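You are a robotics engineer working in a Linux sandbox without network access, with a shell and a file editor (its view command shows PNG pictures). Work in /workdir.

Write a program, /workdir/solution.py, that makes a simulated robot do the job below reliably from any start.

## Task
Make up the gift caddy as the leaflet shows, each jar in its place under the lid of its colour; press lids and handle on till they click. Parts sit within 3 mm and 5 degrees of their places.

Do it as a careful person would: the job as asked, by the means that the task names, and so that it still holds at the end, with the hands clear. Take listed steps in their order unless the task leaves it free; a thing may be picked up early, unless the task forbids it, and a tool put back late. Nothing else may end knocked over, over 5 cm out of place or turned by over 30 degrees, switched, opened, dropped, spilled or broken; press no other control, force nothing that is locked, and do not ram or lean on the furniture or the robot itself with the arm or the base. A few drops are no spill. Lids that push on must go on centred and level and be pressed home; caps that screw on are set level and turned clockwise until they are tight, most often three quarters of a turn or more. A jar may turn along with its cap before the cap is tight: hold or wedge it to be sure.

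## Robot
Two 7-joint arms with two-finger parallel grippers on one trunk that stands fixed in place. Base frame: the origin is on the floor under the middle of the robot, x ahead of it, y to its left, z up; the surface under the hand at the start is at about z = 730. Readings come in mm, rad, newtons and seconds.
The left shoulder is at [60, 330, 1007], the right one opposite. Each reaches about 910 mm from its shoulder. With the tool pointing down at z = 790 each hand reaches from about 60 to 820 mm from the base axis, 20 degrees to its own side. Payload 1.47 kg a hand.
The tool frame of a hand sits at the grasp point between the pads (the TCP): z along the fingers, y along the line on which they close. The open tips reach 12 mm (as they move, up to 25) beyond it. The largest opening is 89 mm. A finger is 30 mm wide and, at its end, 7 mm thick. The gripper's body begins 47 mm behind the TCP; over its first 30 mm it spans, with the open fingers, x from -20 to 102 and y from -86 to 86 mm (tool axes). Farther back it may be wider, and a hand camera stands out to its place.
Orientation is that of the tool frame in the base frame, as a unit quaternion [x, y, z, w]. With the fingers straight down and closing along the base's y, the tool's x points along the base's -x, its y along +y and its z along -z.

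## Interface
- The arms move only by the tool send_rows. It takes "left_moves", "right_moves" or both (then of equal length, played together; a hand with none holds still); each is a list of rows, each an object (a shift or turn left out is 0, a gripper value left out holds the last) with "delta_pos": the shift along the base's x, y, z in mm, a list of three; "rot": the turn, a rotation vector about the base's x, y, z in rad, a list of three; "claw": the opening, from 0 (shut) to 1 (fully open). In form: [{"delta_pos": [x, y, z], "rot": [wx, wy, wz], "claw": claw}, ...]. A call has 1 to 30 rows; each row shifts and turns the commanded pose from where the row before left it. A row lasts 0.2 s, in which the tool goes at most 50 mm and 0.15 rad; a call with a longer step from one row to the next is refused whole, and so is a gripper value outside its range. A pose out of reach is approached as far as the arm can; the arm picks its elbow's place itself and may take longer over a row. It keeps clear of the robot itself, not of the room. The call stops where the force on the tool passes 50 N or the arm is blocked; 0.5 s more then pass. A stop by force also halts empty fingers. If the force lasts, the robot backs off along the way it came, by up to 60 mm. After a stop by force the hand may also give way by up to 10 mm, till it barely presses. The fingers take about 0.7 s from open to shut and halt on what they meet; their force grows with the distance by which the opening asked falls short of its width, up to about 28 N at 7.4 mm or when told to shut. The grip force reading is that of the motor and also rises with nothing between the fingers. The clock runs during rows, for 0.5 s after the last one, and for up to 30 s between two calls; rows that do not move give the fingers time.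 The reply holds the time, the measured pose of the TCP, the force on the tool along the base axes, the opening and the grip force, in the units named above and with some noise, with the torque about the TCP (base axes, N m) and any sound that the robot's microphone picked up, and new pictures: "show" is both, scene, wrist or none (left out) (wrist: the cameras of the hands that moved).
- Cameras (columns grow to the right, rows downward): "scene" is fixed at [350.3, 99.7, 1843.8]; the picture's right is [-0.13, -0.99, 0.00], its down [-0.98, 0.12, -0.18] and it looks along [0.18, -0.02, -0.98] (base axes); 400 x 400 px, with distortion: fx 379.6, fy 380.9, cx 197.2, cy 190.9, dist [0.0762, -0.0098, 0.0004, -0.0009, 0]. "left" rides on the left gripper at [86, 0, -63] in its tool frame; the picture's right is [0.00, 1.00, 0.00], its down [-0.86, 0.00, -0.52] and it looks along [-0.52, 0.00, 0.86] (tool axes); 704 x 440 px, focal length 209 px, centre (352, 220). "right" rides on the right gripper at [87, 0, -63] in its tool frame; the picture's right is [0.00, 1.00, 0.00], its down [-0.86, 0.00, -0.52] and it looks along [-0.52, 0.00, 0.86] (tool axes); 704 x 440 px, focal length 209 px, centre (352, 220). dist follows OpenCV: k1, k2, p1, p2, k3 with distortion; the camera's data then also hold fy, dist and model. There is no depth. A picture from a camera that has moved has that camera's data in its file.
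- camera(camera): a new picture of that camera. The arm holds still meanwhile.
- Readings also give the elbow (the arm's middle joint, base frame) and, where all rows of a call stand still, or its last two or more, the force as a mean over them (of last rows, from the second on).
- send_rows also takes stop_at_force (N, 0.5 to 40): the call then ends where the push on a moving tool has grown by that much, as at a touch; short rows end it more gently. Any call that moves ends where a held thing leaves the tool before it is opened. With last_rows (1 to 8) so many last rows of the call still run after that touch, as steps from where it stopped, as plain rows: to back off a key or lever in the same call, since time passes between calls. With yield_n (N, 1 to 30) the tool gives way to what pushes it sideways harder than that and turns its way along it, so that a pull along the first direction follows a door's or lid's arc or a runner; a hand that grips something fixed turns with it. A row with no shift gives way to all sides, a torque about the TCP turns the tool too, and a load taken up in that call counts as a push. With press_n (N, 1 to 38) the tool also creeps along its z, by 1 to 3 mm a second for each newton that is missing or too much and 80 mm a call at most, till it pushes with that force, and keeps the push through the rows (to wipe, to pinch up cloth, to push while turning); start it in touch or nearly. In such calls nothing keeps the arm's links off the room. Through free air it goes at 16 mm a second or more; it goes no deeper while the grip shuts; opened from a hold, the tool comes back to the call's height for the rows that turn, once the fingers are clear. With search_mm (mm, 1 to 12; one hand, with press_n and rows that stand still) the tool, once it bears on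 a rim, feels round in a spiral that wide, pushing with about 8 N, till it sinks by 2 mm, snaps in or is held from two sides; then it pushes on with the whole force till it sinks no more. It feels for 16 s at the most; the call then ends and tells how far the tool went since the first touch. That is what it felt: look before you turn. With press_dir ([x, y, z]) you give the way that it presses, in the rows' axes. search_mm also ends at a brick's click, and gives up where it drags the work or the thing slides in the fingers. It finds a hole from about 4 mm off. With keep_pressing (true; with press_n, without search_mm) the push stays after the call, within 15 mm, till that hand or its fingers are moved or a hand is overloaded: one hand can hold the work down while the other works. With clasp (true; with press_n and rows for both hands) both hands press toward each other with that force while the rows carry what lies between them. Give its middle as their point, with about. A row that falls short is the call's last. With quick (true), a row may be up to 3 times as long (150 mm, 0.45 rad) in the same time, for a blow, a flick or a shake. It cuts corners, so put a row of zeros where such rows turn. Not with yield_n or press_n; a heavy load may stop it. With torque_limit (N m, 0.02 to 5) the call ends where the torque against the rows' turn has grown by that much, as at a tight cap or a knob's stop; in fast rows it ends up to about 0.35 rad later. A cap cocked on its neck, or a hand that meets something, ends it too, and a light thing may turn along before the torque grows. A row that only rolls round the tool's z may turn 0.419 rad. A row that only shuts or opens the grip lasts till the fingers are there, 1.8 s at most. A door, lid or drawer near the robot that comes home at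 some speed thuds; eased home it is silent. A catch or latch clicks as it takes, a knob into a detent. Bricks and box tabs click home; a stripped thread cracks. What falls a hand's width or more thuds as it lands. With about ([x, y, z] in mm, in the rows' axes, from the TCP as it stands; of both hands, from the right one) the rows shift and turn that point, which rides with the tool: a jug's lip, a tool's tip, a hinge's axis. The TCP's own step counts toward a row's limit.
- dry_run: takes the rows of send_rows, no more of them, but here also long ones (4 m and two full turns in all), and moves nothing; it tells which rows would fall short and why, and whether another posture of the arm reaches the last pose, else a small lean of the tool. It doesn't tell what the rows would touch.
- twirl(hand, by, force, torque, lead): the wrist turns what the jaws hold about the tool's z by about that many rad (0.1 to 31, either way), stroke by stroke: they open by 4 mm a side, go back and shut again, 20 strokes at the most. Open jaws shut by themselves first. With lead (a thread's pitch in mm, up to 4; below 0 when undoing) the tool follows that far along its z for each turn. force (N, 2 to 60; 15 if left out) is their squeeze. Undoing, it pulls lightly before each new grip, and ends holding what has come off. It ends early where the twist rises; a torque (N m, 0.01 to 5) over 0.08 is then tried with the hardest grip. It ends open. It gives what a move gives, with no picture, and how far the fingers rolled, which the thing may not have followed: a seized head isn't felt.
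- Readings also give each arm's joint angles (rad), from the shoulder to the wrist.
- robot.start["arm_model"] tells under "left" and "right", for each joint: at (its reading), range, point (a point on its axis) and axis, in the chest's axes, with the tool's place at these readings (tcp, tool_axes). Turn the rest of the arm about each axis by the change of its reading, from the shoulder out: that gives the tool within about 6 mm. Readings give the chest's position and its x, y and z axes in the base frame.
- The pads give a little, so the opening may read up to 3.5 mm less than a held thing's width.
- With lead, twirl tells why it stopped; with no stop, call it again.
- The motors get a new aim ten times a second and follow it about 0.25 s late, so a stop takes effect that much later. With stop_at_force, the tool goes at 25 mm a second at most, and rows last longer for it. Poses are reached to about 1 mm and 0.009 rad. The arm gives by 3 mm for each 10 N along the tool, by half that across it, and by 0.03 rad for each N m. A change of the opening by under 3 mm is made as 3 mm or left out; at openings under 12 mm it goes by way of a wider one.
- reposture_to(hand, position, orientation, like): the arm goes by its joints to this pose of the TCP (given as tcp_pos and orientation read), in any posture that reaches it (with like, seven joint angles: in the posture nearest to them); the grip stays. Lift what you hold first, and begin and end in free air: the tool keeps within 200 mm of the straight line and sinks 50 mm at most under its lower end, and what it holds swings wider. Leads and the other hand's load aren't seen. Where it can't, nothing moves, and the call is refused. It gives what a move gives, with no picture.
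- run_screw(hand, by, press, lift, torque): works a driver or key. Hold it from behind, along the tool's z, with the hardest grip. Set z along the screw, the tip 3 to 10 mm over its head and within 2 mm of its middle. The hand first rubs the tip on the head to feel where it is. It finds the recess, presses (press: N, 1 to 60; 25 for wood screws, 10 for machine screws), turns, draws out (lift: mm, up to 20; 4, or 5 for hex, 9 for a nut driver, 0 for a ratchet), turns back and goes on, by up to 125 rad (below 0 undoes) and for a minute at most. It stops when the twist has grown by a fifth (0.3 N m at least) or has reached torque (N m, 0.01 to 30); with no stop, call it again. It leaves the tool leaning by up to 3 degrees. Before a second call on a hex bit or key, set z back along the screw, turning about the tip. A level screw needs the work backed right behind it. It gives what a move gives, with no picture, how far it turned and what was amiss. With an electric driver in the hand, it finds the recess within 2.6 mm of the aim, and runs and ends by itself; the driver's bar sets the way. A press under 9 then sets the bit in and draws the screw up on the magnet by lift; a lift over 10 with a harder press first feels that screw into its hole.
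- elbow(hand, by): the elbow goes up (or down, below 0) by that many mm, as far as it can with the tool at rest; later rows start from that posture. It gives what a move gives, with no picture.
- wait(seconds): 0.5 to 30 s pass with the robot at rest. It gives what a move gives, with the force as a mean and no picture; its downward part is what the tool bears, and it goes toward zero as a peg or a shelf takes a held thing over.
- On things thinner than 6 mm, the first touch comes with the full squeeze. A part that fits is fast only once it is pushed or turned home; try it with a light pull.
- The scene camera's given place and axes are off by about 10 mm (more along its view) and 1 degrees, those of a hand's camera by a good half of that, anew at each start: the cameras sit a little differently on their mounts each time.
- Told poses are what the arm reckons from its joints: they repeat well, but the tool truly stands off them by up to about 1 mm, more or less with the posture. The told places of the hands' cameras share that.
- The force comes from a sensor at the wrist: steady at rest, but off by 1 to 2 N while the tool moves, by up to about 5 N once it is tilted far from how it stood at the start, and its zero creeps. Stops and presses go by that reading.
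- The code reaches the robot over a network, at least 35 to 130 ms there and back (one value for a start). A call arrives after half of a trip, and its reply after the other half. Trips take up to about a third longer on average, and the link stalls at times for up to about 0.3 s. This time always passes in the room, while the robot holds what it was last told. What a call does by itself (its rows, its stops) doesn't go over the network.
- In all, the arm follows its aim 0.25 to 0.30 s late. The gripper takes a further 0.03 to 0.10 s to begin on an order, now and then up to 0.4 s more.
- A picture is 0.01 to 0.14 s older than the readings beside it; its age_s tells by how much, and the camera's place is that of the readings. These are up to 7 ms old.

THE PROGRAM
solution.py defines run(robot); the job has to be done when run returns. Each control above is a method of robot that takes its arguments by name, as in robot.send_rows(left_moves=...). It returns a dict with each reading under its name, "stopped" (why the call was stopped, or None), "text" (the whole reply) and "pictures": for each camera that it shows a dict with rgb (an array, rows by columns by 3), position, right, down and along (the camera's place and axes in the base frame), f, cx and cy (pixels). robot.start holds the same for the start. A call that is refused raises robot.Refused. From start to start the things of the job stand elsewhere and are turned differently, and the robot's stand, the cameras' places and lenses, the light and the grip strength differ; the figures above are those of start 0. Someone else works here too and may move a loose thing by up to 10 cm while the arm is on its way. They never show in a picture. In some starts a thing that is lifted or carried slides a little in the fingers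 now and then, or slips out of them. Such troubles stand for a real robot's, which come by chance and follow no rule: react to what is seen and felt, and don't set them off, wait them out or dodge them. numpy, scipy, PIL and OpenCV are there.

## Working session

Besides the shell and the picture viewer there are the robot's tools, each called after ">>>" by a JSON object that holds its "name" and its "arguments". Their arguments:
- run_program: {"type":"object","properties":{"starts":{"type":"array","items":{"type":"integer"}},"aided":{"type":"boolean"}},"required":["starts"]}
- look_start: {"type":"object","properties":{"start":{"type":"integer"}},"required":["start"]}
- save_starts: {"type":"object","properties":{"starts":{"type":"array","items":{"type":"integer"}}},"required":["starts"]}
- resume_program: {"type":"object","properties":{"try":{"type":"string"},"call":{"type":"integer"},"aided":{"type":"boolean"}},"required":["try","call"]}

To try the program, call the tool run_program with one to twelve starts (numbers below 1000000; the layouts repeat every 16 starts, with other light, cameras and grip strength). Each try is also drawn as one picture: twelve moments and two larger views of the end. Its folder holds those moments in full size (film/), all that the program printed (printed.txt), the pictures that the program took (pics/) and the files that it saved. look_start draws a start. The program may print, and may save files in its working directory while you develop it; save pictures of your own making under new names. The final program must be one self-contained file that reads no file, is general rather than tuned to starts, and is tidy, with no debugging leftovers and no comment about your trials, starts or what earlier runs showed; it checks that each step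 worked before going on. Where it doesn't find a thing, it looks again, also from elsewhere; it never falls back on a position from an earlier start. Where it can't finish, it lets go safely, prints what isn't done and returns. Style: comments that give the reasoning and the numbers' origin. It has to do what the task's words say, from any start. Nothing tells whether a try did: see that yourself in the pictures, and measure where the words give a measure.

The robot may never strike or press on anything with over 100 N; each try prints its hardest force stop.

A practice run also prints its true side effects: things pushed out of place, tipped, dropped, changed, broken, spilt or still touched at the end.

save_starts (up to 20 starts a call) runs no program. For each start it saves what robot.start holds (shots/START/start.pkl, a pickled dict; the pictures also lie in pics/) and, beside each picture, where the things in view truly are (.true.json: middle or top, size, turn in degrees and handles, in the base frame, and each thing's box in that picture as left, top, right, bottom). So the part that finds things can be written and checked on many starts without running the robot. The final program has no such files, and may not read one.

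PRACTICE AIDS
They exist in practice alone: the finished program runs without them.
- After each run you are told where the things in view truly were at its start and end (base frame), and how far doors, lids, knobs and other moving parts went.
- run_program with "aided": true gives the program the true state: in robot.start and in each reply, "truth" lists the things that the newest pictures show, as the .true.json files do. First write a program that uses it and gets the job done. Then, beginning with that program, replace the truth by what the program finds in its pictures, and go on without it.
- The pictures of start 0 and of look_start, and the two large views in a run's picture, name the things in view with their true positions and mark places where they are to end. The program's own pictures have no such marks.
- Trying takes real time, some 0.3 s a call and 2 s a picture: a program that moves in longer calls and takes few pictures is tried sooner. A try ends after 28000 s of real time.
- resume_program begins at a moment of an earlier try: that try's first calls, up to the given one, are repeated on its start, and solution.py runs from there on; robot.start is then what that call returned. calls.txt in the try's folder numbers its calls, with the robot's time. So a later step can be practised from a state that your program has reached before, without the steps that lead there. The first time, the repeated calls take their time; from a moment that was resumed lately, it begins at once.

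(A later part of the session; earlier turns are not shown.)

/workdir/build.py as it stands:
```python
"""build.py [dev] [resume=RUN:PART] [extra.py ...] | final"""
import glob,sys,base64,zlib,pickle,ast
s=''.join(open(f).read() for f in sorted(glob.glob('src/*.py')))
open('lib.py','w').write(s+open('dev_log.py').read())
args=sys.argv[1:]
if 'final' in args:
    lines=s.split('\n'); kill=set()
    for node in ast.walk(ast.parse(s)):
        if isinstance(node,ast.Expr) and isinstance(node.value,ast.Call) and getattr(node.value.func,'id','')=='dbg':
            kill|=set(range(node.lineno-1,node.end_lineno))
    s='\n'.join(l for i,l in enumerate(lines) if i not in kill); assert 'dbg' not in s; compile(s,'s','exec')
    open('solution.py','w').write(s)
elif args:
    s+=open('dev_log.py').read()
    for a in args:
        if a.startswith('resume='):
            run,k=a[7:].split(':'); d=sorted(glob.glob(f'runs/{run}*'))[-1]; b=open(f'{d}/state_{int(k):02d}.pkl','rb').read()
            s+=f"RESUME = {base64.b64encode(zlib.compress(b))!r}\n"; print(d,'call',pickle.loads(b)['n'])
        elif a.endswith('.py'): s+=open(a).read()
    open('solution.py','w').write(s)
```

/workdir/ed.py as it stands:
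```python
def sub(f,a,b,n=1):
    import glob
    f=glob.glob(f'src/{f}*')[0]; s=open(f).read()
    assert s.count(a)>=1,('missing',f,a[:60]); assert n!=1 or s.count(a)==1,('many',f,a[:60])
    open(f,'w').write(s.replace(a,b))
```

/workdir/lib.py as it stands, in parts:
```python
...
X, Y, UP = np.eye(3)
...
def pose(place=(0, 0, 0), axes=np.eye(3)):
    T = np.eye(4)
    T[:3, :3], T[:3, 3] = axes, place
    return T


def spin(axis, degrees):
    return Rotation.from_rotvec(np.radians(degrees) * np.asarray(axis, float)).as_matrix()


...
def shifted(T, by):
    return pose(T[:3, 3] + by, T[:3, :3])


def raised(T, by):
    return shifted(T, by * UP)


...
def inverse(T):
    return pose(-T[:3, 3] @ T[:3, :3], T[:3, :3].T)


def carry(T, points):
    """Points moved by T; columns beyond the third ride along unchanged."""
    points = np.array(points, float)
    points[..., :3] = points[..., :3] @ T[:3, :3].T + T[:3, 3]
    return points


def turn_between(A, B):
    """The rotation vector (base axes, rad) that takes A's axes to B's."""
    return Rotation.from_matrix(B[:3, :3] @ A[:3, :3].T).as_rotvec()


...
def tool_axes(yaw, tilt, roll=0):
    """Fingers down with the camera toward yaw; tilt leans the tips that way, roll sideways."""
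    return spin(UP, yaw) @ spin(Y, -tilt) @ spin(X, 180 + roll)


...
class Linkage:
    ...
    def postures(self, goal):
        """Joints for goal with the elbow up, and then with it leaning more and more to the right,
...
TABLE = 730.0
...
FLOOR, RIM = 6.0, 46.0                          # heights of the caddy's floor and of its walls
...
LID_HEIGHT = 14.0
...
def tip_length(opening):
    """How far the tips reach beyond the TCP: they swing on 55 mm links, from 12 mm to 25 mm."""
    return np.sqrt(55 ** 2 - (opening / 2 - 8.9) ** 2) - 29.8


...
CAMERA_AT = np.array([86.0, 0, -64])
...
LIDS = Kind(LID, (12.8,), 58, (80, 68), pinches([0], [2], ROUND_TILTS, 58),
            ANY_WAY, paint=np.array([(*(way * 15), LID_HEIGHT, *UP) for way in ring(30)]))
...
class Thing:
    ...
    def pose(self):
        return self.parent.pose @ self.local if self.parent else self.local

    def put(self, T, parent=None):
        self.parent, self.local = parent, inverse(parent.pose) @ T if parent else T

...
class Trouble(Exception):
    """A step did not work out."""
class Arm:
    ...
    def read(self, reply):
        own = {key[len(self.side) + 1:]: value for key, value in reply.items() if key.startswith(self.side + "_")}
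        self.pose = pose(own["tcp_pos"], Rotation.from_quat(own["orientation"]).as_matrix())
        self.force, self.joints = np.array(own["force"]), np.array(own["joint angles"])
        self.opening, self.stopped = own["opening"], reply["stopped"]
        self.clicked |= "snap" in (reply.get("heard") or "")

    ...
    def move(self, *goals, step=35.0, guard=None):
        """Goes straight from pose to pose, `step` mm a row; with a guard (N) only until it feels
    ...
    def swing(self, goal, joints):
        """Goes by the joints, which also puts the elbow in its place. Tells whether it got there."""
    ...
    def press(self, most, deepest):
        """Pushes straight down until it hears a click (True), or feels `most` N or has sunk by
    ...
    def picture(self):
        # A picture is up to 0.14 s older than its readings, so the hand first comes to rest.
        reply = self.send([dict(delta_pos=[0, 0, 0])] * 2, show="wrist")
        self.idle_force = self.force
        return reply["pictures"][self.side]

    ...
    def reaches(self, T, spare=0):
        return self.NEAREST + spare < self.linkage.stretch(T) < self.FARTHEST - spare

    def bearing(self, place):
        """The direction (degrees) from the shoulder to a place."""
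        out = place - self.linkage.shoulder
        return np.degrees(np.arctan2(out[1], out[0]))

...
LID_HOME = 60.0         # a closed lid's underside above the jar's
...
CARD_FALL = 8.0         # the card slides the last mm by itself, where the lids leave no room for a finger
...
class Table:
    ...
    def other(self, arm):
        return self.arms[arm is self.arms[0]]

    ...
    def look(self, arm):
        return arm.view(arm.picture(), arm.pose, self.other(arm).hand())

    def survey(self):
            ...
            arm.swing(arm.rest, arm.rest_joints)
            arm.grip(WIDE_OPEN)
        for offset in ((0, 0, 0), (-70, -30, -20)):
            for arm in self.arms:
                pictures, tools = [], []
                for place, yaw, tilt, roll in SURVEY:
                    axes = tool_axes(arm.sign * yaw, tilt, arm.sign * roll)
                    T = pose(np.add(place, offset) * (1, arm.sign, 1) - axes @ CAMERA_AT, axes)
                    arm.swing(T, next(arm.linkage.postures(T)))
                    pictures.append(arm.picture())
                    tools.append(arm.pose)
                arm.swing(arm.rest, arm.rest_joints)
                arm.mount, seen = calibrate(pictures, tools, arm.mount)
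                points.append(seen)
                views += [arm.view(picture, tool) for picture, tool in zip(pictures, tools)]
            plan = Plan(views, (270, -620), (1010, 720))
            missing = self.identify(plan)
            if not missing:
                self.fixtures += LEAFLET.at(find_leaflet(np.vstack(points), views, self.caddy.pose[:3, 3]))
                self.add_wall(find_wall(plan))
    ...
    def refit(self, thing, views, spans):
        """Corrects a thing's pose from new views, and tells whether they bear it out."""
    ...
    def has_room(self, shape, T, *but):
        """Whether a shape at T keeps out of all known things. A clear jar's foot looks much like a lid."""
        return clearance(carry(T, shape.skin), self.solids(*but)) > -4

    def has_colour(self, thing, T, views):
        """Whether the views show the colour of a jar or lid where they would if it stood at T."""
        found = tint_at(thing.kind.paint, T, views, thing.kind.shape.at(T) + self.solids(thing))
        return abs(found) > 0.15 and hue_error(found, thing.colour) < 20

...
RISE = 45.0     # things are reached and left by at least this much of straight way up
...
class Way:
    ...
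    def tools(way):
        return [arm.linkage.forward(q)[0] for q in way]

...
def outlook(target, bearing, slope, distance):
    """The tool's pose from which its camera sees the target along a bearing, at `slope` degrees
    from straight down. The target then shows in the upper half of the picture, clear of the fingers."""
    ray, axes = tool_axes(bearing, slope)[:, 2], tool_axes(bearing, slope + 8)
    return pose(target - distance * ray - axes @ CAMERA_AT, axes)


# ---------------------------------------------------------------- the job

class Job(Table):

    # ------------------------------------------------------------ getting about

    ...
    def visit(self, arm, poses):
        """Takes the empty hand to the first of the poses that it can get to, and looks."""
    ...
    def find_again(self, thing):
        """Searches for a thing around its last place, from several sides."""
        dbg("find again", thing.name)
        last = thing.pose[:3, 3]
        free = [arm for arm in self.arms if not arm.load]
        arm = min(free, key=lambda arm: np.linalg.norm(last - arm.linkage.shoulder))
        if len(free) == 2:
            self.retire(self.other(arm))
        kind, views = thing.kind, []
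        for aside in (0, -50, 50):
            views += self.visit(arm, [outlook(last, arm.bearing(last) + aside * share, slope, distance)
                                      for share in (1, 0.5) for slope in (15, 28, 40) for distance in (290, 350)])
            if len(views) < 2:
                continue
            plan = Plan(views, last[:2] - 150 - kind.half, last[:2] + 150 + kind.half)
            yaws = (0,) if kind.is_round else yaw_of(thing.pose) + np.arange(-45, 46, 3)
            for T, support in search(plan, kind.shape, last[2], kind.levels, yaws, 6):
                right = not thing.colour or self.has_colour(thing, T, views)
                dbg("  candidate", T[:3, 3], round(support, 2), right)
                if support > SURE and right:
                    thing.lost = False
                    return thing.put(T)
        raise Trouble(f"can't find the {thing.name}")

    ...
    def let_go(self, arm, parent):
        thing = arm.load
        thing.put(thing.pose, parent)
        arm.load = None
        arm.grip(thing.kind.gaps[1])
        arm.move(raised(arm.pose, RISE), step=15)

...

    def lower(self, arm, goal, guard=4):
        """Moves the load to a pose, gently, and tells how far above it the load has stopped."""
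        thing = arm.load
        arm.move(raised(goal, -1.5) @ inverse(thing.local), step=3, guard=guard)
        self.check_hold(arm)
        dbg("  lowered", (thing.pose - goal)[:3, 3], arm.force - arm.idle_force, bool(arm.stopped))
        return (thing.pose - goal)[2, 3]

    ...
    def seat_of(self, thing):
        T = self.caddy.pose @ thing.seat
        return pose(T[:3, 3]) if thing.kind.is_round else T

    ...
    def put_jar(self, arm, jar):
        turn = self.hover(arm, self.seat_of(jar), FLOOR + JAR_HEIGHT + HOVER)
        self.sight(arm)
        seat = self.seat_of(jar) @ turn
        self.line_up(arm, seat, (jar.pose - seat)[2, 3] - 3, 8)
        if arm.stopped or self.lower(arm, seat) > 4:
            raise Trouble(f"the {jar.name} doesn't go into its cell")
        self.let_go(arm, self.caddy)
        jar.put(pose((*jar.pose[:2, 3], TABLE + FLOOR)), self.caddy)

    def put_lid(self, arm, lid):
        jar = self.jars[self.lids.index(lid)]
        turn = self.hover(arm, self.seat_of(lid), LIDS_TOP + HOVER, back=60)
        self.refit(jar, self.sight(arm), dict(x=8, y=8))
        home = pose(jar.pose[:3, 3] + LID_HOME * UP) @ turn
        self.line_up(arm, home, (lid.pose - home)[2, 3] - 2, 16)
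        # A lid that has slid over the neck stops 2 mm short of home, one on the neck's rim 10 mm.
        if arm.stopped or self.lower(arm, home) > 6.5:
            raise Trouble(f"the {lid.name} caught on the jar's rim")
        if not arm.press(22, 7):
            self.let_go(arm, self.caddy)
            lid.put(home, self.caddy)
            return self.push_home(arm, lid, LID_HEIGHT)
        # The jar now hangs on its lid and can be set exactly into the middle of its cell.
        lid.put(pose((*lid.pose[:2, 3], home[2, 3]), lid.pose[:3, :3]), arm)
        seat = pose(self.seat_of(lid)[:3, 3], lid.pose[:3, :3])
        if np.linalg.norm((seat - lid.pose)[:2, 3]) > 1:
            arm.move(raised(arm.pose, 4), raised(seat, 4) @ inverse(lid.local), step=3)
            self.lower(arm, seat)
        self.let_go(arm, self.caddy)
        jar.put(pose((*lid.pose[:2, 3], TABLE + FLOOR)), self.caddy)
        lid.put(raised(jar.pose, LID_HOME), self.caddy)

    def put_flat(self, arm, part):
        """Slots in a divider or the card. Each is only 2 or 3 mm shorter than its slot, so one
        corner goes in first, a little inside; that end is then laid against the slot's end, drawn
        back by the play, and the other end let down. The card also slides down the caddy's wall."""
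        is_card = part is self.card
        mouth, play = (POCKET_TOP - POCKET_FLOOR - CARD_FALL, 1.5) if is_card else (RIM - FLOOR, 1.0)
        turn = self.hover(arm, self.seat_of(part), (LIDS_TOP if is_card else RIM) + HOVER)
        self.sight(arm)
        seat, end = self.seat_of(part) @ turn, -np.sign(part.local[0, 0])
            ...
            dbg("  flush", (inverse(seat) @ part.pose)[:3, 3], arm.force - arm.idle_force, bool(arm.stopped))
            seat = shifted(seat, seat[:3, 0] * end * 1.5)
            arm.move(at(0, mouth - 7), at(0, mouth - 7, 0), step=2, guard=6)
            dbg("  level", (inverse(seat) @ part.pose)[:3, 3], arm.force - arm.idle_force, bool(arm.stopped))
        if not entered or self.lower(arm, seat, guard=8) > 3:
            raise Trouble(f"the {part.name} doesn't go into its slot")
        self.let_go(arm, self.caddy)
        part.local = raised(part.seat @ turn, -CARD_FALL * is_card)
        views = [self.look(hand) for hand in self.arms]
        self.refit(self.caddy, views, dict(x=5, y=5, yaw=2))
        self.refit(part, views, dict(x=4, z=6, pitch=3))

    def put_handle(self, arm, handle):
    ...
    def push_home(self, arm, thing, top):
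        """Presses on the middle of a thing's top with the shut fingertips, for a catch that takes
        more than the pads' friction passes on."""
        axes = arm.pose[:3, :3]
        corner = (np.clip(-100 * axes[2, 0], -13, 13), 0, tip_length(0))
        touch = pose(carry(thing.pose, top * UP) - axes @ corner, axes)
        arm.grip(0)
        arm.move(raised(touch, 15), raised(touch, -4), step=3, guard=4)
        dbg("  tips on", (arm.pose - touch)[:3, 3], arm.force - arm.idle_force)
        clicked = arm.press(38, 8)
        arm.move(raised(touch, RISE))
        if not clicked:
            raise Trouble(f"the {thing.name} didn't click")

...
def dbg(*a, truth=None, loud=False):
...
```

```bash
cd /workdir && cat > tmp/e1.py <<'E'
import sys; sys.path.insert(0,'.')
from ed import sub
# ---- outlooks / find_again
sub('90','''        kind, views = thing.kind, []
        for aside in (0, -50, 50):
            views += self.visit(arm, [outlook(last, arm.bearing(last) + aside * share, slope, distance)
                                      for share in (1, 0.5) for slope in (15, 28, 40) for distance in (290, 350)])
''','''        kind, views = thing.kind, []
        for aside in (0, -50, 50):
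            views += self.visit(arm, outlooks(arm, last, aside))
''')
sub('90','''                right = not thing.colour or self.has_colour(thing, T, views)
''','''                right = self.has_room(kind.shape, T, thing) and (not thing.colour or self.has_colour(thing, T, views))
''')
sub('80','''    return pose(target - distance * ray - axes @ CAMERA_AT, axes)
''','''    return pose(target - distance * ray - axes @ CAMERA_AT, axes)


def outlooks(arm, target, aside):
    """Poses for a look at a target from some degrees aside, the steepest and nearest first."""
    return [outlook(target, arm.bearing(target) + aside * share, slope, distance)
            for share in (1, 0.5) for slope in (15, 28, 40) for distance in (290, 350)]
''')
# ---- confirm
sub('90','''    def lower(self, arm, goal, guard=4):''','''    def confirm(self, part, hands, spans):
        """Checks that a part sits in the caddy as it was meant to; in doubt also from another side.
        The pictures tell its height to about 3 mm."""
        meant, views = part.local, [self.look(hand) for hand in hands]
        for aside in (None, -30 * hands[0].sign):
            part.local = meant
            if aside:
                views += self.visit(hands[0], outlooks(hands[0], part.pose[:3, 3], aside))
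            self.refit(self.caddy, views, dict(x=5, y=5, yaw=2))
            seen = self.refit(part, views, spans)
            if seen and (part.local - meant)[2, 3] < 4 and np.linalg.norm(turn_between(meant, part.local)) < 0.05:
                return
        part.lost = not seen
        raise Trouble(f"the {part.name} doesn't sit right")

    def lower(self, arm, goal, guard=4):''')
sub('90','''        jar.put(pose((*jar.pose[:2, 3], TABLE + FLOOR)), self.caddy)

    def put_lid''','''        jar.put(pose((*jar.pose[:2, 3], TABLE + FLOOR)), self.caddy)
        self.confirm(jar, [arm], dict(x=8, y=8))

    def put_lid''')
sub('90','''        views = [self.look(hand) for hand in self.arms]
        self.refit(self.caddy, views, dict(x=5, y=5, yaw=2))
        self.refit(part, views, dict(x=4, z=6, pitch=3))
''','''        self.confirm(part, [arm, self.other(arm)], dict(x=4, z=6, pitch=3))
        part.local = raised(part.seat @ turn, -CARD_FALL * is_card)
''')
s=open('src/90_job.py').read()
a=s.index("        if not arm.press(22, 7):\n            self.let_go(arm, self.caddy)"); b=s.index("    def put_flat")
s=s[:a]+'''        clicked, grip = arm.press(22, 7), home @ inverse(lid.local)
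        self.let_go(arm, self.caddy)
        lid.put(pose((*lid.pose[:2, 3], home[2, 3])), self.caddy)
        if not clicked:
            self.push_home(arm, lid, LID_HEIGHT)
        self.centre(arm, lid, grip)
        jar.put(raised(lid.pose, -LID_HOME), self.caddy)

    def centre(self, arm, lid, grip):
        """A jar has 7 mm of play in its cell, so it is shifted by its closed lid till it stands in
        the middle. Lid and caddy are measured in one picture, and the hand returns to the very
        pose that it gripped in; that way the camera's own errors drop out."""
        for tries_left in range(3, -1, -1):
            arm.move(raised(grip, RISE))
            views = [self.look(arm)]
            seen = self.refit(self.caddy, views, dict(x=5, y=5, yaw=2)) and self.refit(lid, views, dict(x=7, y=7))
            miss = (self.seat_of(lid) - lid.pose)[:3, 3] * (1, 1, 0)
            dbg("  miss", miss, seen, truth=(lid, self.seat_of(lid)))
            if not seen or np.linalg.norm(miss) < 1.3 or not tries_left:
                return
            if arm.move(grip, step=5, guard=4):
                arm.grip(0)
                grip = shifted(arm.pose, miss)
                arm.move(raised(arm.pose, 4), raised(grip, 4), grip, step=3, guard=12)
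                lid.put(shifted(lid.pose, miss), self.caddy)
                grip = arm.pose
                arm.grip(LIDS.gaps[1])

'''+s[b:]
open('src/90_job.py','w').write(s)
sub('90','''        clicked, grip = arm.press(22, 7), home @ inverse(lid.local)
''','''        clicked, grip = arm.press(22, 7), arm.pose
''')
# ---- push_home
sub('90','''        axes = arm.pose[:3, :3]
        corner = (np.clip(-100 * axes[2, 0], -13, 13), 0, tip_length(0))
        touch = pose(carry(thing.pose, top * UP) - axes @ corner, axes)
        arm.grip(0)
''','''        for lean in (0, 6, 12):
            axes = arm.pose[:3, :3] @ spin(Y, lean)
            corner = (np.clip(-100 * axes[2, 0], -13, 13), 0, tip_length(0))
            touch = pose(carry(thing.pose, top * UP) - axes @ corner, axes)
            if arm.reaches(raised(touch, 15)):
                break
        arm.grip(0)
''')
sub('90','''        arm.move(raised(touch, RISE))
        if not clicked:''','''        arm.move(raised(touch, RISE - 20))
        arm.grip(thing.kind.gaps[1])
        if not clicked:''')
sub('75','''                    arm.swing(T, next(arm.linkage.postures(T)))
                    pictures.append(arm.picture())
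                    tools.append(arm.pose)
''','''                    if any(arm.swing(T, joints) for joints in arm.linkage.postures(T)):
                        pictures.append(arm.picture())
                        tools.append(arm.pose)
''')
E
python tmp/e1.py && python - <<'E'
import sys; sys.path.insert(0,'/workdir')
import os; os.chdir('/workdir'); os.system('python build.py')
from lib import *
print(np.round(tool_axes(0,20)@spin(Y,10)-tool_axes(0,30),3))
E
```

```text
[[0. 0. 0.]
 [0. 0. 0.]
 [0. 0. 0.]]
```

```bash
cd /workdir && python build.py dev
```

```text
(no output)
```

>>> {"name": "run_program", "arguments": {"starts": [17,25,27,28,30,19], "aided": true}}

```text
start 17: the program ran to its end; ended at 761 s after 392 calls; force stops 0; side effects: none; picture: runs/019_start17/film.png
truly, at the start (base frame, mm): gift caddy middle [732.0, 98.0, 753.0], turned -100.0 degrees; long divider middle [590.0, 80.0, 754.0], turned -90.0 degrees; short divider middle [510.0, 80.0, 754.0], turned -90.0 degrees; short divider middle [550.0, 80.0, 754.0], turned -90.0 degrees; red cracker jar middle [879.0, 427.0, 765.0], turned 43.0 degrees; yellow cracker jar middle [732.0, 437.0, 765.0], turned -165.0 degrees; green cracker jar middle [565.0, 259.0, 765.0], turned -34.0 degrees; pink cracker jar middle [427.0, 251.0, 765.0], turned 176.0 degrees; blue cracker jar middle [623.0, 368.0, 765.0], turned 138.0 degrees; orange cracker jar middle [523.0, 385.0, 765.0], turned -31.0 degrees; gift card middle [810.0, 325.0, 768.0], turned -90.0 degrees; red jar lid middle [464.0, -176.0, 737.0], turned -158.0 degrees; yellow jar lid middle [583.0, -216.0, 737.0], turned 41.0 degrees; green jar lid middle [423.0, 170.0, 737.0], turned -13.0 degrees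; pink jar lid middle [442.0, 78.0, 737.0], turned -85.0 degrees; blue jar lid middle [622.0, -111.0, 737.0], turned 149.0 degrees
truly, at the end (base frame, mm): gift caddy middle [730.0, 102.0, 753.0], turned -100.0 degrees; long divider middle [734.0, 102.0, 756.0], turned -100.0 degrees; short divider middle [728.0, 66.0, 756.0], turned -9.0 degrees; short divider middle [741.0, 137.0, 756.0], turned -10.0 degrees; red cracker jar middle [782.0, 167.0, 771.0], turned 12.0 degrees; yellow cracker jar middle [770.0, 96.0, 771.0], turned 151.0 degrees; green cracker jar middle [758.0, 24.0, 771.0], turned -48.0 degrees; pink cracker jar middle [710.0, 179.0, 771.0], turned 176.0 degrees; blue cracker jar middle [697.0, 107.0, 771.0], turned 79.0 degrees; orange cracker jar middle [686.0, 36.0, 771.0], turned -91.0 degrees; gift card middle [656.0, 115.0, 768.0], turned -100.0 degrees; red jar lid middle [782.0, 167.0, 803.0], turned -129.0 degrees; yellow jar lid middle [770.0, 96.0, 803.0], turned 56.0 degrees; green jar lid middle [758.0, 24.0, 803.0], turned -28.0 degrees; pink jar lid middle [710.0, 179.0, 803.0], turned -70.0 degrees; blue jar lid middle [697.0, 107.0, 803.0], turned 150.0 degrees
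319 t595 TROUBLE the caddy has been moved
320 t597 find again caddy
326 t615 TROUBLE can't find the caddy
327 t617 find again caddy
335 t643 TROUBLE can't find the caddy
336 t644 find again caddy
346 t668 TROUBLE the card doesn't go into its slot
353 t682 TROUBLE the card doesn't go into its slot
392 t761 cpu 67

start 25: the program ran to its end; ended at 320 s after 145 calls; force stops 0; side effects: none; picture: runs/019_start25/film.png
truly, at the start (base frame, mm): gift caddy middle [737.0, 179.0, 753.0], turned -97.0 degrees; long divider middle [590.0, 180.0, 754.0], turned -90.0 degrees; short divider middle [510.0, 180.0, 754.0], turned -90.0 degrees; short divider middle [550.0, 180.0, 754.0], turned -90.0 degrees; red cracker jar middle [397.0, 261.0, 765.0], turned 0.0 degrees; yellow cracker jar middle [710.0, 534.0, 765.0], turned 124.0 degrees; green cracker jar middle [859.0, 512.0, 765.0], turned 79.0 degrees; pink cracker jar middle [577.0, 481.0, 765.0], turned 89.0 degrees; blue cracker jar middle [520.0, 363.0, 765.0], turned -21.0 degrees; orange cracker jar middle [689.0, 382.0, 765.0], turned -6.0 degrees; gift card middle [810.0, 425.0, 768.0], turned -90.0 degrees; red jar lid middle [563.0, -35.0, 737.0], turned 126.0 degrees; yellow jar lid middle [827.0, -58.0, 737.0], turned 18.0 degrees; green jar lid middle [537.0, 58.0, 737.0], turned -107.0 degrees; pink jar lid middle [370.0, 106.0, 737.0], turned 13.0 degrees; blue jar lid middle [695.0, -24.0, 737.0], turned -94.0 degrees
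truly, at the end (base frame, mm): gift caddy middle [733.0, 182.0, 753.0], turned -97.0 degrees; long divider middle [737.0, 181.0, 756.0], turned -97.0 degrees; short divider middle [733.0, 145.0, 756.0], turned -6.0 degrees; short divider middle [741.0, 217.0, 756.0], turned -7.0 degrees; red cracker jar middle [396.0, 129.0, 757.0], turned -130.0 degrees; yellow cracker jar middle [710.0, 534.0, 765.0], turned 124.0 degrees; green cracker jar middle [859.0, 512.0, 765.0], turned 79.0 degrees; pink cracker jar middle [577.0, 481.0, 765.0], turned 89.0 degrees; blue cracker jar middle [520.0, 363.0, 765.0], turned -21.0 degrees; orange cracker jar middle [689.0, 382.0, 765.0], turned -6.0 degrees; gift card middle [810.0, 425.0, 768.0], turned -90.0 degrees; red jar lid middle [563.0, -35.0, 737.0], turned 126.0 degrees; yellow jar lid middle [827.0, -58.0, 737.0], turned 18.0 degrees; green jar lid middle [537.0, 58.0, 737.0], turned -107.0 degrees; pink jar lid middle [338.0, 63.0, 737.0], turned 19.0 degrees; blue jar lid middle [695.0, -24.0, 737.0], turned -94.0 degrees
91 t207 TROUBLE the second short divider doesn't go into its slot
112 t247    [stop] stopped in row 7 (left hand): the held thing left the tool; the commanded pose is now the measured one
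112 t247 TROUBLE the red jar slipped out of the fingers
112 t247 find again red jar
119 t261 TROUBLE can't find the red jar
119 t261 find again red jar
125 t275 TROUBLE can't find the red jar
125 t275 find again red jar
131 t289 TROUBLE can't find the red jar
131 t289 find again red jar
137 t303 TROUBLE can't find the red jar
137 t303 find again red jar
143 t317 TROUBLE can't find the red jar
Stopped: can't find the red jar. Not in place: red jar, yellow jar, green jar, pink jar, blue jar, orange jar, red lid, yellow lid, green lid, pink lid, blue lid, orange lid, card, handle.
145 t320 cpu 28

start 27: the program ran to its end; ended at 802 s after 417 calls; force stops 0; side effects: none; picture: runs/019_start27/film.png
truly, at the start (base frame, mm): gift caddy middle [725.0, 120.0, 753.0], turned -80.0 degrees; long divider middle [590.0, 130.0, 754.0], turned -90.0 degrees; short divider middle [510.0, 130.0, 754.0], turned -90.0 degrees; short divider middle [550.0, 130.0, 754.0], turned -90.0 degrees; red cracker jar middle [553.0, 287.0, 765.0], turned 68.0 degrees; yellow cracker jar middle [423.0, 244.0, 765.0], turned 3.0 degrees; green cracker jar middle [787.0, 517.0, 765.0], turned 150.0 degrees; pink cracker jar middle [604.0, 466.0, 765.0], turned 106.0 degrees; blue cracker jar middle [563.0, 382.0, 765.0], turned -111.0 degrees; orange cracker jar middle [382.0, 350.0, 765.0], turned -29.0 degrees; gift card middle [810.0, 375.0, 768.0], turned -90.0 degrees; red jar lid middle [561.0, -161.0, 737.0], turned -93.0 degrees; yellow jar lid middle [564.0, -70.0, 737.0], turned 153.0 degrees; green jar lid middle [378.0, -108.0, 737.0], turned -171.0 degrees; pink jar lid middle [419.0, 106.0, 737.0], turned 166.0 degrees; blue jar lid middle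 [843.0, -92.0, 737.0], turned 175.0 degrees
truly, at the end (base frame, mm): gift caddy middle [705.0, 124.0, 753.0], turned -99.0 degrees; long divider middle [710.0, 123.0, 756.0], turned -99.0 degrees; short divider middle [704.0, 88.0, 756.0], turned -9.0 degrees; short divider middle [716.0, 159.0, 756.0], turned -9.0 degrees; red cracker jar middle [757.0, 189.0, 771.0], turned 64.0 degrees; yellow cracker jar middle [745.0, 118.0, 771.0], turned -32.0 degrees; green cracker jar middle [734.0, 47.0, 771.0], turned 134.0 degrees; pink cracker jar middle [690.0, 200.0, 771.0], turned 76.0 degrees; blue cracker jar middle [674.0, 130.0, 771.0], turned 173.0 degrees; orange cracker jar middle [662.0, 58.0, 771.0], turned 19.0 degrees; gift card middle [631.0, 135.0, 768.0], turned -99.0 degrees; red jar lid middle [757.0, 189.0, 803.0], turned -64.0 degrees; yellow jar lid middle [745.0, 118.0, 803.0], turned 137.0 degrees; green jar lid middle [734.0, 47.0, 803.0], turned -172.0 degrees; pink jar lid middle [690.0, 200.0, 803.0], turned -179.0 degrees; blue jar lid middle [674.0, 130.0, 803.0], turned -171.0 degrees
41 t98 TROUBLE the fingers missed the caddy
45 t102 TROUBLE the caddy has been moved
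45 t102 find again caddy
200 t405 TROUBLE the orange jar doesn't go into its cell
319 t631 TROUBLE the caddy has been moved
320 t633 find again caddy
417 t802 cpu 85

start 28: the program ran to its end; ended at 678 s after 310 calls; force stops 0; side effects: none; picture: runs/019_start28/film.png
truly, at the start (base frame, mm): gift caddy middle [733.0, 85.0, 753.0], turned -96.0 degrees; long divider middle [590.0, 80.0, 754.0], turned -90.0 degrees; short divider middle [510.0, 80.0, 754.0], turned -90.0 degrees; short divider middle [550.0, 80.0, 754.0], turned -90.0 degrees; red cracker jar middle [712.0, 303.0, 765.0], turned -167.0 degrees; yellow cracker jar middle [450.0, 312.0, 765.0], turned -145.0 degrees; green cracker jar middle [784.0, 411.0, 765.0], turned 126.0 degrees; pink cracker jar middle [530.0, 210.0, 765.0], turned 67.0 degrees; blue cracker jar middle [574.0, 298.0, 765.0], turned -85.0 degrees; orange cracker jar middle [621.0, 405.0, 765.0], turned -119.0 degrees; gift card middle [810.0, 325.0, 768.0], turned -90.0 degrees; red jar lid middle [372.0, 31.0, 737.0], turned 52.0 degrees; yellow jar lid middle [737.0, -133.0, 737.0], turned 112.0 degrees; green jar lid middle [563.0, -89.0, 737.0], turned -108.0 degrees; pink jar lid middle [433.0, -116.0, 737.0], turned -53.0 degrees; blue jar lid middle [645.0, -146.0, 737.0], turned -91.0 degrees
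truly, at the end (base frame, mm): gift caddy middle [733.0, 87.0, 753.0], turned -96.0 degrees; long divider middle [737.0, 87.0, 756.0], turned -96.0 degrees; short divider middle [734.0, 51.0, 756.0], turned -6.0 degrees; short divider middle [742.0, 123.0, 756.0], turned -6.0 degrees; red cracker jar middle [780.0, 155.0, 771.0], turned 178.0 degrees; yellow cracker jar middle [773.0, 83.0, 771.0], turned 170.0 degrees; green cracker jar middle [766.0, 12.0, 771.0], turned 94.0 degrees; pink cracker jar middle [708.0, 162.0, 771.0], turned 67.0 degrees; blue cracker jar middle [702.0, 91.0, 771.0], turned -131.0 degrees; orange cracker jar middle [694.0, 20.0, 771.0], turned -167.0 degrees; gift card middle [810.0, 325.0, 768.0], turned -90.0 degrees; red jar lid middle [780.0, 155.0, 803.0], turned 83.0 degrees; yellow jar lid middle [773.0, 83.0, 803.0], turned 128.0 degrees; green jar lid middle [766.0, 12.0, 803.0], turned -104.0 degrees; pink jar lid middle [708.0, 162.0, 803.0], turned -53.0 degrees; blue jar lid middle [706.0, 94.0, 809.0], turned 1.0 degrees
274 t555 TROUBLE the blue lid caught on the jar's rim
282 t570 TROUBLE the blue lid caught on the jar's rim
285 t577 TROUBLE the caddy has been moved
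286 t586 find again caddy
286 t586 TROUBLE can't find the caddy
287 t589 find again caddy
289 t595 TROUBLE can't find the caddy
290 t596 find again caddy
304 t668 TROUBLE the blue lid caught on the jar's rim
Stopped: the blue lid caught on the jar's rim. Not in place: blue lid, orange lid, card, handle.
310 t678 cpu 107

start 30: the program ran to its end; ended at 592 s after 306 calls; force stops 0; side effects: none; picture: runs/019_start30/film.png
truly, at the start (base frame, mm): gift caddy middle [733.0, 122.0, 753.0], turned -105.0 degrees; long divider middle [590.0, 80.0, 754.0], turned -90.0 degrees; short divider middle [510.0, 80.0, 754.0], turned -90.0 degrees; short divider middle [550.0, 80.0, 754.0], turned -90.0 degrees; red cracker jar middle [573.0, 292.0, 765.0], turned 87.0 degrees; yellow cracker jar middle [536.0, 431.0, 765.0], turned -161.0 degrees; green cracker jar middle [754.0, 421.0, 765.0], turned 136.0 degrees; pink cracker jar middle [411.0, 224.0, 765.0], turned 113.0 degrees; blue cracker jar middle [656.0, 367.0, 765.0], turned 68.0 degrees; orange cracker jar middle [445.0, 325.0, 765.0], turned 159.0 degrees; gift card middle [810.0, 325.0, 768.0], turned -90.0 degrees; red jar lid middle [396.0, -126.0, 737.0], turned -172.0 degrees; yellow jar lid middle [721.0, -210.0, 737.0], turned -84.0 degrees; green jar lid middle [426.0, 43.0, 737.0], turned 0.0 degrees; pink jar lid middle [781.0, -111.0, 737.0], turned -133.0 degrees; blue jar lid middle [885.0, -198.0, 737.0], turned -55.0 degrees
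truly, at the end (base frame, mm): gift caddy middle [730.0, 126.0, 753.0], turned -105.0 degrees; long divider middle [734.0, 124.0, 756.0], turned -105.0 degrees; short divider middle [725.0, 90.0, 756.0], turned -15.0 degrees; short divider middle [744.0, 159.0, 756.0], turned -15.0 degrees; red cracker jar middle [788.0, 184.0, 771.0], turned 73.0 degrees; yellow cracker jar middle [769.0, 116.0, 771.0], turned -146.0 degrees; green cracker jar middle [752.0, 47.0, 771.0], turned 80.0 degrees; pink cracker jar middle [719.0, 205.0, 771.0], turned 114.0 degrees; blue cracker jar middle [699.0, 134.0, 771.0], turned 98.0 degrees; orange cracker jar middle [680.0, 65.0, 771.0], turned 99.0 degrees; gift card middle [810.0, 325.0, 768.0], turned -90.0 degrees; red jar lid middle [788.0, 184.0, 803.0], turned -141.0 degrees; yellow jar lid middle [769.0, 116.0, 803.0], turned -24.0 degrees; green jar lid middle [752.0, 47.0, 803.0], turned -15.0 degrees; pink jar lid middle [719.0, 205.0, 803.0], turned -103.0 degrees; blue jar lid middle [887.0, -198.0, 737.0], turned -55.0 degrees
287 t555 TROUBLE the blue lid caught on the jar's rim
295 t571 TROUBLE the blue lid caught on the jar's rim
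296 t572 TROUBLE the blue lid can't be brought to its place
297 t574 TROUBLE the blue lid can't be brought to its place
298 t575 TROUBLE the blue lid can't be brought to its place
299 t576 TROUBLE the blue lid can't be brought to its place
Stopped: the blue lid can't be brought to its place. Not in place: blue lid, orange lid, card, handle.
306 t592 cpu 41

start 19: the program ran to its end; ended at 810 s after 406 calls; force stops 0; side effects: none; picture: runs/019_start19/film.png
truly, at the start (base frame, mm): gift caddy middle [713.0, 96.0, 753.0], turned -91.0 degrees; long divider middle [590.0, 80.0, 754.0], turned -90.0 degrees; short divider middle [510.0, 80.0, 754.0], turned -90.0 degrees; short divider middle [550.0, 80.0, 754.0], turned -90.0 degrees; red cracker jar middle [891.0, 326.0, 765.0], turned 104.0 degrees; yellow cracker jar middle [447.0, 117.0, 765.0], turned -30.0 degrees; green cracker jar middle [578.0, 252.0, 765.0], turned -165.0 degrees; pink cracker jar middle [475.0, 241.0, 765.0], turned -175.0 degrees; blue cracker jar middle [713.0, 400.0, 765.0], turned -92.0 degrees; orange cracker jar middle [486.0, 381.0, 765.0], turned -46.0 degrees; gift card middle [810.0, 325.0, 768.0], turned -90.0 degrees; red jar lid middle [353.0, -148.0, 737.0], turned 5.0 degrees; yellow jar lid middle [455.0, -99.0, 737.0], turned -161.0 degrees; green jar lid middle [428.0, 24.0, 737.0], turned -127.0 degrees; pink jar lid middle [640.0, -353.0, 737.0], turned -21.0 degrees; blue jar lid middle [614.0, -119.0, 737.0], turned -86.0 degrees
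truly, at the end (base frame, mm): gift caddy middle [710.0, 99.0, 753.0], turned -92.0 degrees; long divider middle [714.0, 99.0, 756.0], turned -92.0 degrees; short divider middle [713.0, 63.0, 756.0], turned -1.0 degrees; short divider middle [715.0, 135.0, 756.0], turned -2.0 degrees; red cracker jar middle [753.0, 169.0, 771.0], turned 89.0 degrees; yellow cracker jar middle [750.0, 97.0, 771.0], turned -46.0 degrees; green cracker jar middle [749.0, 26.0, 771.0], turned 165.0 degrees; pink cracker jar middle [682.0, 169.0, 771.0], turned -175.0 degrees; blue cracker jar middle [681.0, 101.0, 771.0], turned -137.0 degrees; orange cracker jar middle [676.0, 28.0, 771.0], turned -92.0 degrees; gift card middle [636.0, 101.0, 768.0], turned -92.0 degrees; red jar lid middle [753.0, 169.0, 803.0], turned 20.0 degrees; yellow jar lid middle [750.0, 97.0, 803.0], turned -161.0 degrees; green jar lid middle [749.0, 26.0, 803.0], turned -126.0 degrees; pink jar lid middle [682.0, 169.0, 803.0], turned 101.0 degrees; blue jar lid middle [681.0, 101.0, 803.0], turned -86.0 degrees
43 t101    REFUSED reposture_to it found no way there; nothing moved
319 t643 TROUBLE the caddy has been moved
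320 t645 find again caddy
406 t810 cpu 73
```

```bash
cd /workdir && python ev.py 019; grep -v press runs/019_start28/dbg.txt | sed -n '/blue lid: /,$p' | cut -c1-150 | head -40; echo; grep -v press runs/019_start30/dbg.txt | sed -n '/blue lid: /,$p' | cut -c1-150 | head -30
```

```text
019_start17 15  
019_start19 15 pinj[ 1.7 -3.   0. ] bluj[2.9 1.1 0. ] pinl[ 1.7 -3.   0. ] blul[2.9 1.1 0. ] 
019_start25 15 redj[-368.  -165.7  -14. ] yelj[-105.7  346.6   -6. ] grej[ 44.8 414.9  -6. ] pinj[-159.3  205.8   -6. ] bluj[-201.5  153.7   -6. ] ...
019_start27 15 pinj[4.6 0.4 0. ] pinl[4.6 0.4 0. ] 
019_start28 15 gifc[126.2 245.2   0. ] blul[4.4 4.3 6. ] 
019_start30 15 grej[1.9 1.5 0. ] gifc[100.3 212.7   0. ] grel[1.9 1.5 0. ] blul[ 267.5 -272.4  -66. ] 
264   533 blue lid: left cost 13.1 tilt 22 x -2 yaw -45 -> -45 [ 0.7  0.9  0.   1.3  0.1  0.6 -0.2]
268   540   fit blue lid: 0.77 [ 0.3  0.4  0. ] [ 0.  0.  0.]  ERR [ 0.2  0.8  0. ]
270   544   gripped 58.1 [-0.1  0.   0.7] [-0.2  0.1 -0.1]
272   549   in hand 1 0.75 0.74  [ 0.2 -0.2  0.2]  ERR [-0.2  0.4  0.1]
272   549   fit caddy: 0.65 [-2.3 -4.5  0. ] [ 0.   0.   0.5]  ERR [-1.9 -2.9 -0.7]
272   549   fit blue jar: 0.45 [ 3.9  2.3  0. ] [ 0.  0.  0.]  ERR [ 2.2 -1.  -3.2]
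274   555   lowered [ 0.5 -0.3 10.7] [-0.5  0.4  0.4] True
274   555 TROUBLE the blue lid caught on the jar's rim
280   564   in hand 2 0.73 0.73  [ 0.1 -0.1  0.2]  ERR [-0.5  0.1  0. ]
280   564   held  ERR [-0.4 -0.   0.2]
280   564   fit caddy: 0.78 [-2.5  2.4  0. ] [ 0.   0.  -0.3]  ERR [-4.2 -0.5 -2. ]
280   564   fit blue jar: 0.00 [ 0.  0.  0.] [ 0.  0. -0.]  ERR [  1.9   1.1 -17.4]
282   570   lowered [-0.1 -0.8 11.1] [-0.2 -0.2  0.4] True
282   570 TROUBLE the blue lid caught on the jar's rim
285   577   in hand 1 0.81 0.85  [-1.7 -1.8 -3.1]  ERR [-0.4  0.8  0.6]
285   577   held  ERR [-0.3  0.8  0.5]
285   577   fit caddy: 0.00 [ 0.  0.  0.] [ 0.  0.  0.]  ERR [-3.8 -0.5 -5.5]
285   577 TROUBLE the caddy has been moved
286   586 find again caddy
286   586 TROUBLE can't find the caddy
287   589 find again caddy
289   595 TROUBLE can't find the caddy
290   596 find again caddy
298   631   candidate [ 736.5   87.3  730. ] 0.61 True
302   662   in hand 2 0.69 0.7  [-0.1 -0.1 -0.1]  ERR [ 0.2  0.3  0.4]
302   662   held  ERR [ 0.1  0.2  0.3]
302   662   fit caddy: 0.72 [ 0.   0.2  0. ] [ 0.   0.  -0.1]  ERR [-0.4  0.9  0. ]
302   662   fit blue jar: 0.31 [-6.7  2.8  0. ] [ 0.  0. -0.]  ERR [ -2.4   5.6 -11.1]
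304   668   lowered [ 0.3 -0.3 10.6] [-0.1  0.   0.2] True
304   668 TROUBLE the blue lid caught on the jar's rim
305   669   lowered [ 0.2 -0.1 76.3] [-0.2 -0.2  0.4] True
310   678 cpu 107

276   530 blue lid: right cost 17.5 tilt 38 x -8 yaw 0 -> 30 [ 0.2  1.2 -0.1  1.  -0.2  0.3  0.3]
281   539   fit blue lid: 0.79 [-0.6 -0.1  0. ] [ 0.  0.  0.]  ERR [ 0.3 -0.6  0. ]
283   544   gripped 57.4 [-0.3 -0.   0.8] [ 0.  -0.3  0.2]
285   549   in hand 1 0.84 0.85  [-1.5 -0.9 -2. ]  ERR [ 0.2 -0.8 -0.4]
285   549   fit caddy: 0.82 [-1.9 -6.   0. ] [ 0.   0.   0.2]  ERR [-2.4 -5.2 -1.6]
285   549   fit blue jar: 0.49 [ 2.5 -0.7  0. ] [ 0.  0. -0.]  ERR [ 1.3 -5.  -7.4]
287   555   lowered [-0.2  0.9 11.1] [ 0.1  0.5  0.6] True
287   555 TROUBLE the blue lid caught on the jar's rim
293   565   in hand 2 0.88 0.88  [-1.4 -0.4 -1. ]  ERR [ 0.4  0.2  0. ]
293   565   held  ERR [-0.9 -0.2 -0.8]
293   565   fit caddy: 0.70 [-0.5  6.4  0. ] [ 0.   0.   0.8]  ERR [-2.7  1.1 -4.6]
293   565   fit blue jar: 0.00 [ 0.  0.  0.] [ 0.  0.  0.]  ERR [  2.9  -1.  -29.5]
295   571   lowered [ 0.9 -0.8 10.8] [-0.1  0.   0.5] True
295   571 TROUBLE the blue lid caught on the jar's rim
296   572 TROUBLE the blue lid can't be brought to its place
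297   574 TROUBLE the blue lid can't be brought to its place
298   575 TROUBLE the blue lid can't be brought to its place
299   576 TROUBLE the blue lid can't be brought to its place
302   586   lowered [-0.2 -1.1 -0.6] [-0.9 -0.3  2.7] False
306   592 cpu 41
```

```bash
cd /workdir && for s in 17 27 19; do echo "== $s"; grep -v press runs/019_start$s/dbg.txt | grep -B6 -A12 -m1 -E "^3[0-9][0-9] .*caddy has been moved" | cut -c1-150; done
```

```text
== 17
307   573 card: left cost 25.6 tilt 13 x 28 yaw -91 -> -100 [ 0.   0.9 -0.   1.  -0.   1.  -1.5]
310   578   fit card: 0.73 [ 0.5 -0.3  0. ] [ 0.   0.   0.4]  ERR [-0.2  0.2  0. ]
312   582   gripped 4.1 [-0.3 -0.   0.8] [-2.5 -0.2  0.7]
319   595   in hand 2 0.43 0.44  [-0.3 -1.5 -0. ]  ERR [ 0.7 -0.1  1.9]
319   595   held  ERR [ 0.5 -1.1  1.8]
319   595   fit caddy: 0.34 [ 4.3  2.4  0. ] [ 0.   0.   0.2]  ERR [ 3.3  4.2 -0. ]
319   595 TROUBLE the caddy has been moved
320   597 find again caddy
326   615   candidate [ 734.2  101.4  730. ] 0.32 True
326   615   candidate [ 898.3   22.8  730. ] 0.25 True
326   615   candidate [ 897.1   84.8  730. ] 0.25 False
326   615   candidate [ 895.3  168.8  730. ] 0.23 False
326   615   candidate [ 723.5   33.7  730. ] 0.16 True
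326   615   candidate [ 673.2  109.5  730. ] 0.14 False
326   615 TROUBLE can't find the caddy
327   617 find again caddy
331   625   candidate [ 735.3  101.4  730. ] 0.36 True
331   625   candidate [ 708.8  105.7  730. ] 0.23 True
331   625   candidate [ 724.1   34.4  730. ] 0.18 True
== 27
311   593   miss [-0.8  0.4  0. ] False  ERR [-0.8 -0.2 -0. ]
311   593 blue lid: right cost 15.9 tilt 38 x -8 yaw 15 -> 45 [ 0.4  1.1 -0.2  1.2  0.3  0.3 -0.1]
315   622   fit blue lid: 0.76 [-0.5  0.1  0. ] [ 0.  0.  0.]  ERR [ 0.3  0.5  0. ]
317   626   gripped 58.0 [-0.9 -0.   0.6] [ 0.   0.1  0.1]
319   631   in hand 1 0.88 0.92  [-1.5 -0.8 -2.2]  ERR [-0.   0.2  0.1]
319   631   fit caddy: 0.37 [ 5.1  1.6  0. ] [ 0.   0.  -0.1]  ERR [ 8.5  2.  -0. ]
319   631 TROUBLE the caddy has been moved
320   633 find again caddy
325   641   candidate [ 709.8  124.3  730. ] 0.63 True
327   644   in hand 1 0.89 0.9  [-1.5 -0.9 -2. ]  ERR [-0.1  0.3 -0.8]
327   644   fit caddy: 0.85 [-0.5 -0.3  0. ] [ 0.  0.  0.]  ERR [-0.7  0.6  0. ]
327   644   fit blue jar: 0.66 [ 0.3  0.2  0. ] [ 0.  0.  0.]  ERR [ 0.2  0.7 -0. ]
329   651   lowered [ 0.1  0.4  1.4] [ 0.1 -0.4  0.6] True
334   655    [heard] snap
338   660   fit caddy: 0.83 [-0.1 -0.3  0. ] [ 0.  0. -0.]  ERR [-0.7  0.3  0. ]
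338   660   fit blue lid: 0.69 [-0.9  0.1  0. ] [ 0.  0. -0.]  ERR [-1.6 -0.8 -0. ]
338   660   miss [ 1.2 -1.2  0. ] True  ERR [-0.4 -2.  -0. ]
344   668   fit caddy: 0.85 [ 0.  -0.1  0. ] [ 0.  0.  0.]  ERR [-0.7  0.1 -0. ]
344   668   fit blue lid: 0.80 [ 0.2  0.3  0. ] [ 0.  0. -0.]  ERR [-1.1 -0.8 -0. ]
== 19
311   626   miss [ 1.4 -1.6  0. ] False  ERR [-1.7  1.4 -0. ]
311   626 blue lid: left cost 9.6 tilt 15 x -1 yaw -45 -> -45 [ 0.7  0.8  0.   1.4  0.   0.7 -0.1]
315   634   fit blue lid: 0.61 [-0.   0.6  0. ] [ 0.  0.  0.]  ERR [ 0.2 -0.8  0. ]
317   638   gripped 58.0 [-0.6  0.   0.4] [-0.5  0.5 -0.2]
319   643   in hand 1 0.8 0.85  [ 0.6 -0.6  2.4]  ERR [ 0.3  0.  -0.3]
319   643   fit caddy: 0.25 [ 8.8  3.4  0. ] [ 0.   0.   0.4]  ERR [11.4  0.  -0. ]
319   643 TROUBLE the caddy has been moved
320   645 find again caddy
325   653   candidate [ 714.4   99.2  730. ] 0.61 True
327   657   in hand 1 0.78 0.86  [ 0.5 -0.5  2.3]  ERR [ 0.7 -0.9  0.2]
327   657   fit caddy: 0.57 [-0.2  0.2  0. ] [ 0.   0.  -0.1]  ERR [ 0.2  0.5  0. ]
327   657   fit blue jar: 0.72 [ 0.1 -0.9  0. ] [ 0.  0. -0.]  ERR [ 0.3 -0.4 -0. ]
329   663   lowered [ 0.6 -0.2  1.3] [-0.5  0.2  2.5] False
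333   666    [heard] snap
337   672   fit caddy: 0.75 [-0.2 -1.   0. ] [ 0.  0.  0.]  ERR [-0.1 -0.5  0. ]
337   672   fit blue lid: 0.47 [-0.1  0.6  0. ] [ 0.  0. -0.]  ERR [-0.5 -0.5 -0. ]
337   672   miss [ 0.5 -0.2  0. ] True  ERR [-0.  -0.7  0. ]
337   672 orange lid: right cost 14.6 tilt 30 x -5 yaw -15 -> 45 [ 0.6  0.2 -0.4  2.4 -1.3  0.2  1.7]
342   683   fit orange lid: 0.74 [ 0.2  0.7  0. ] [ 0.  0.  0.]  ERR [-0.  0.  0.]
```

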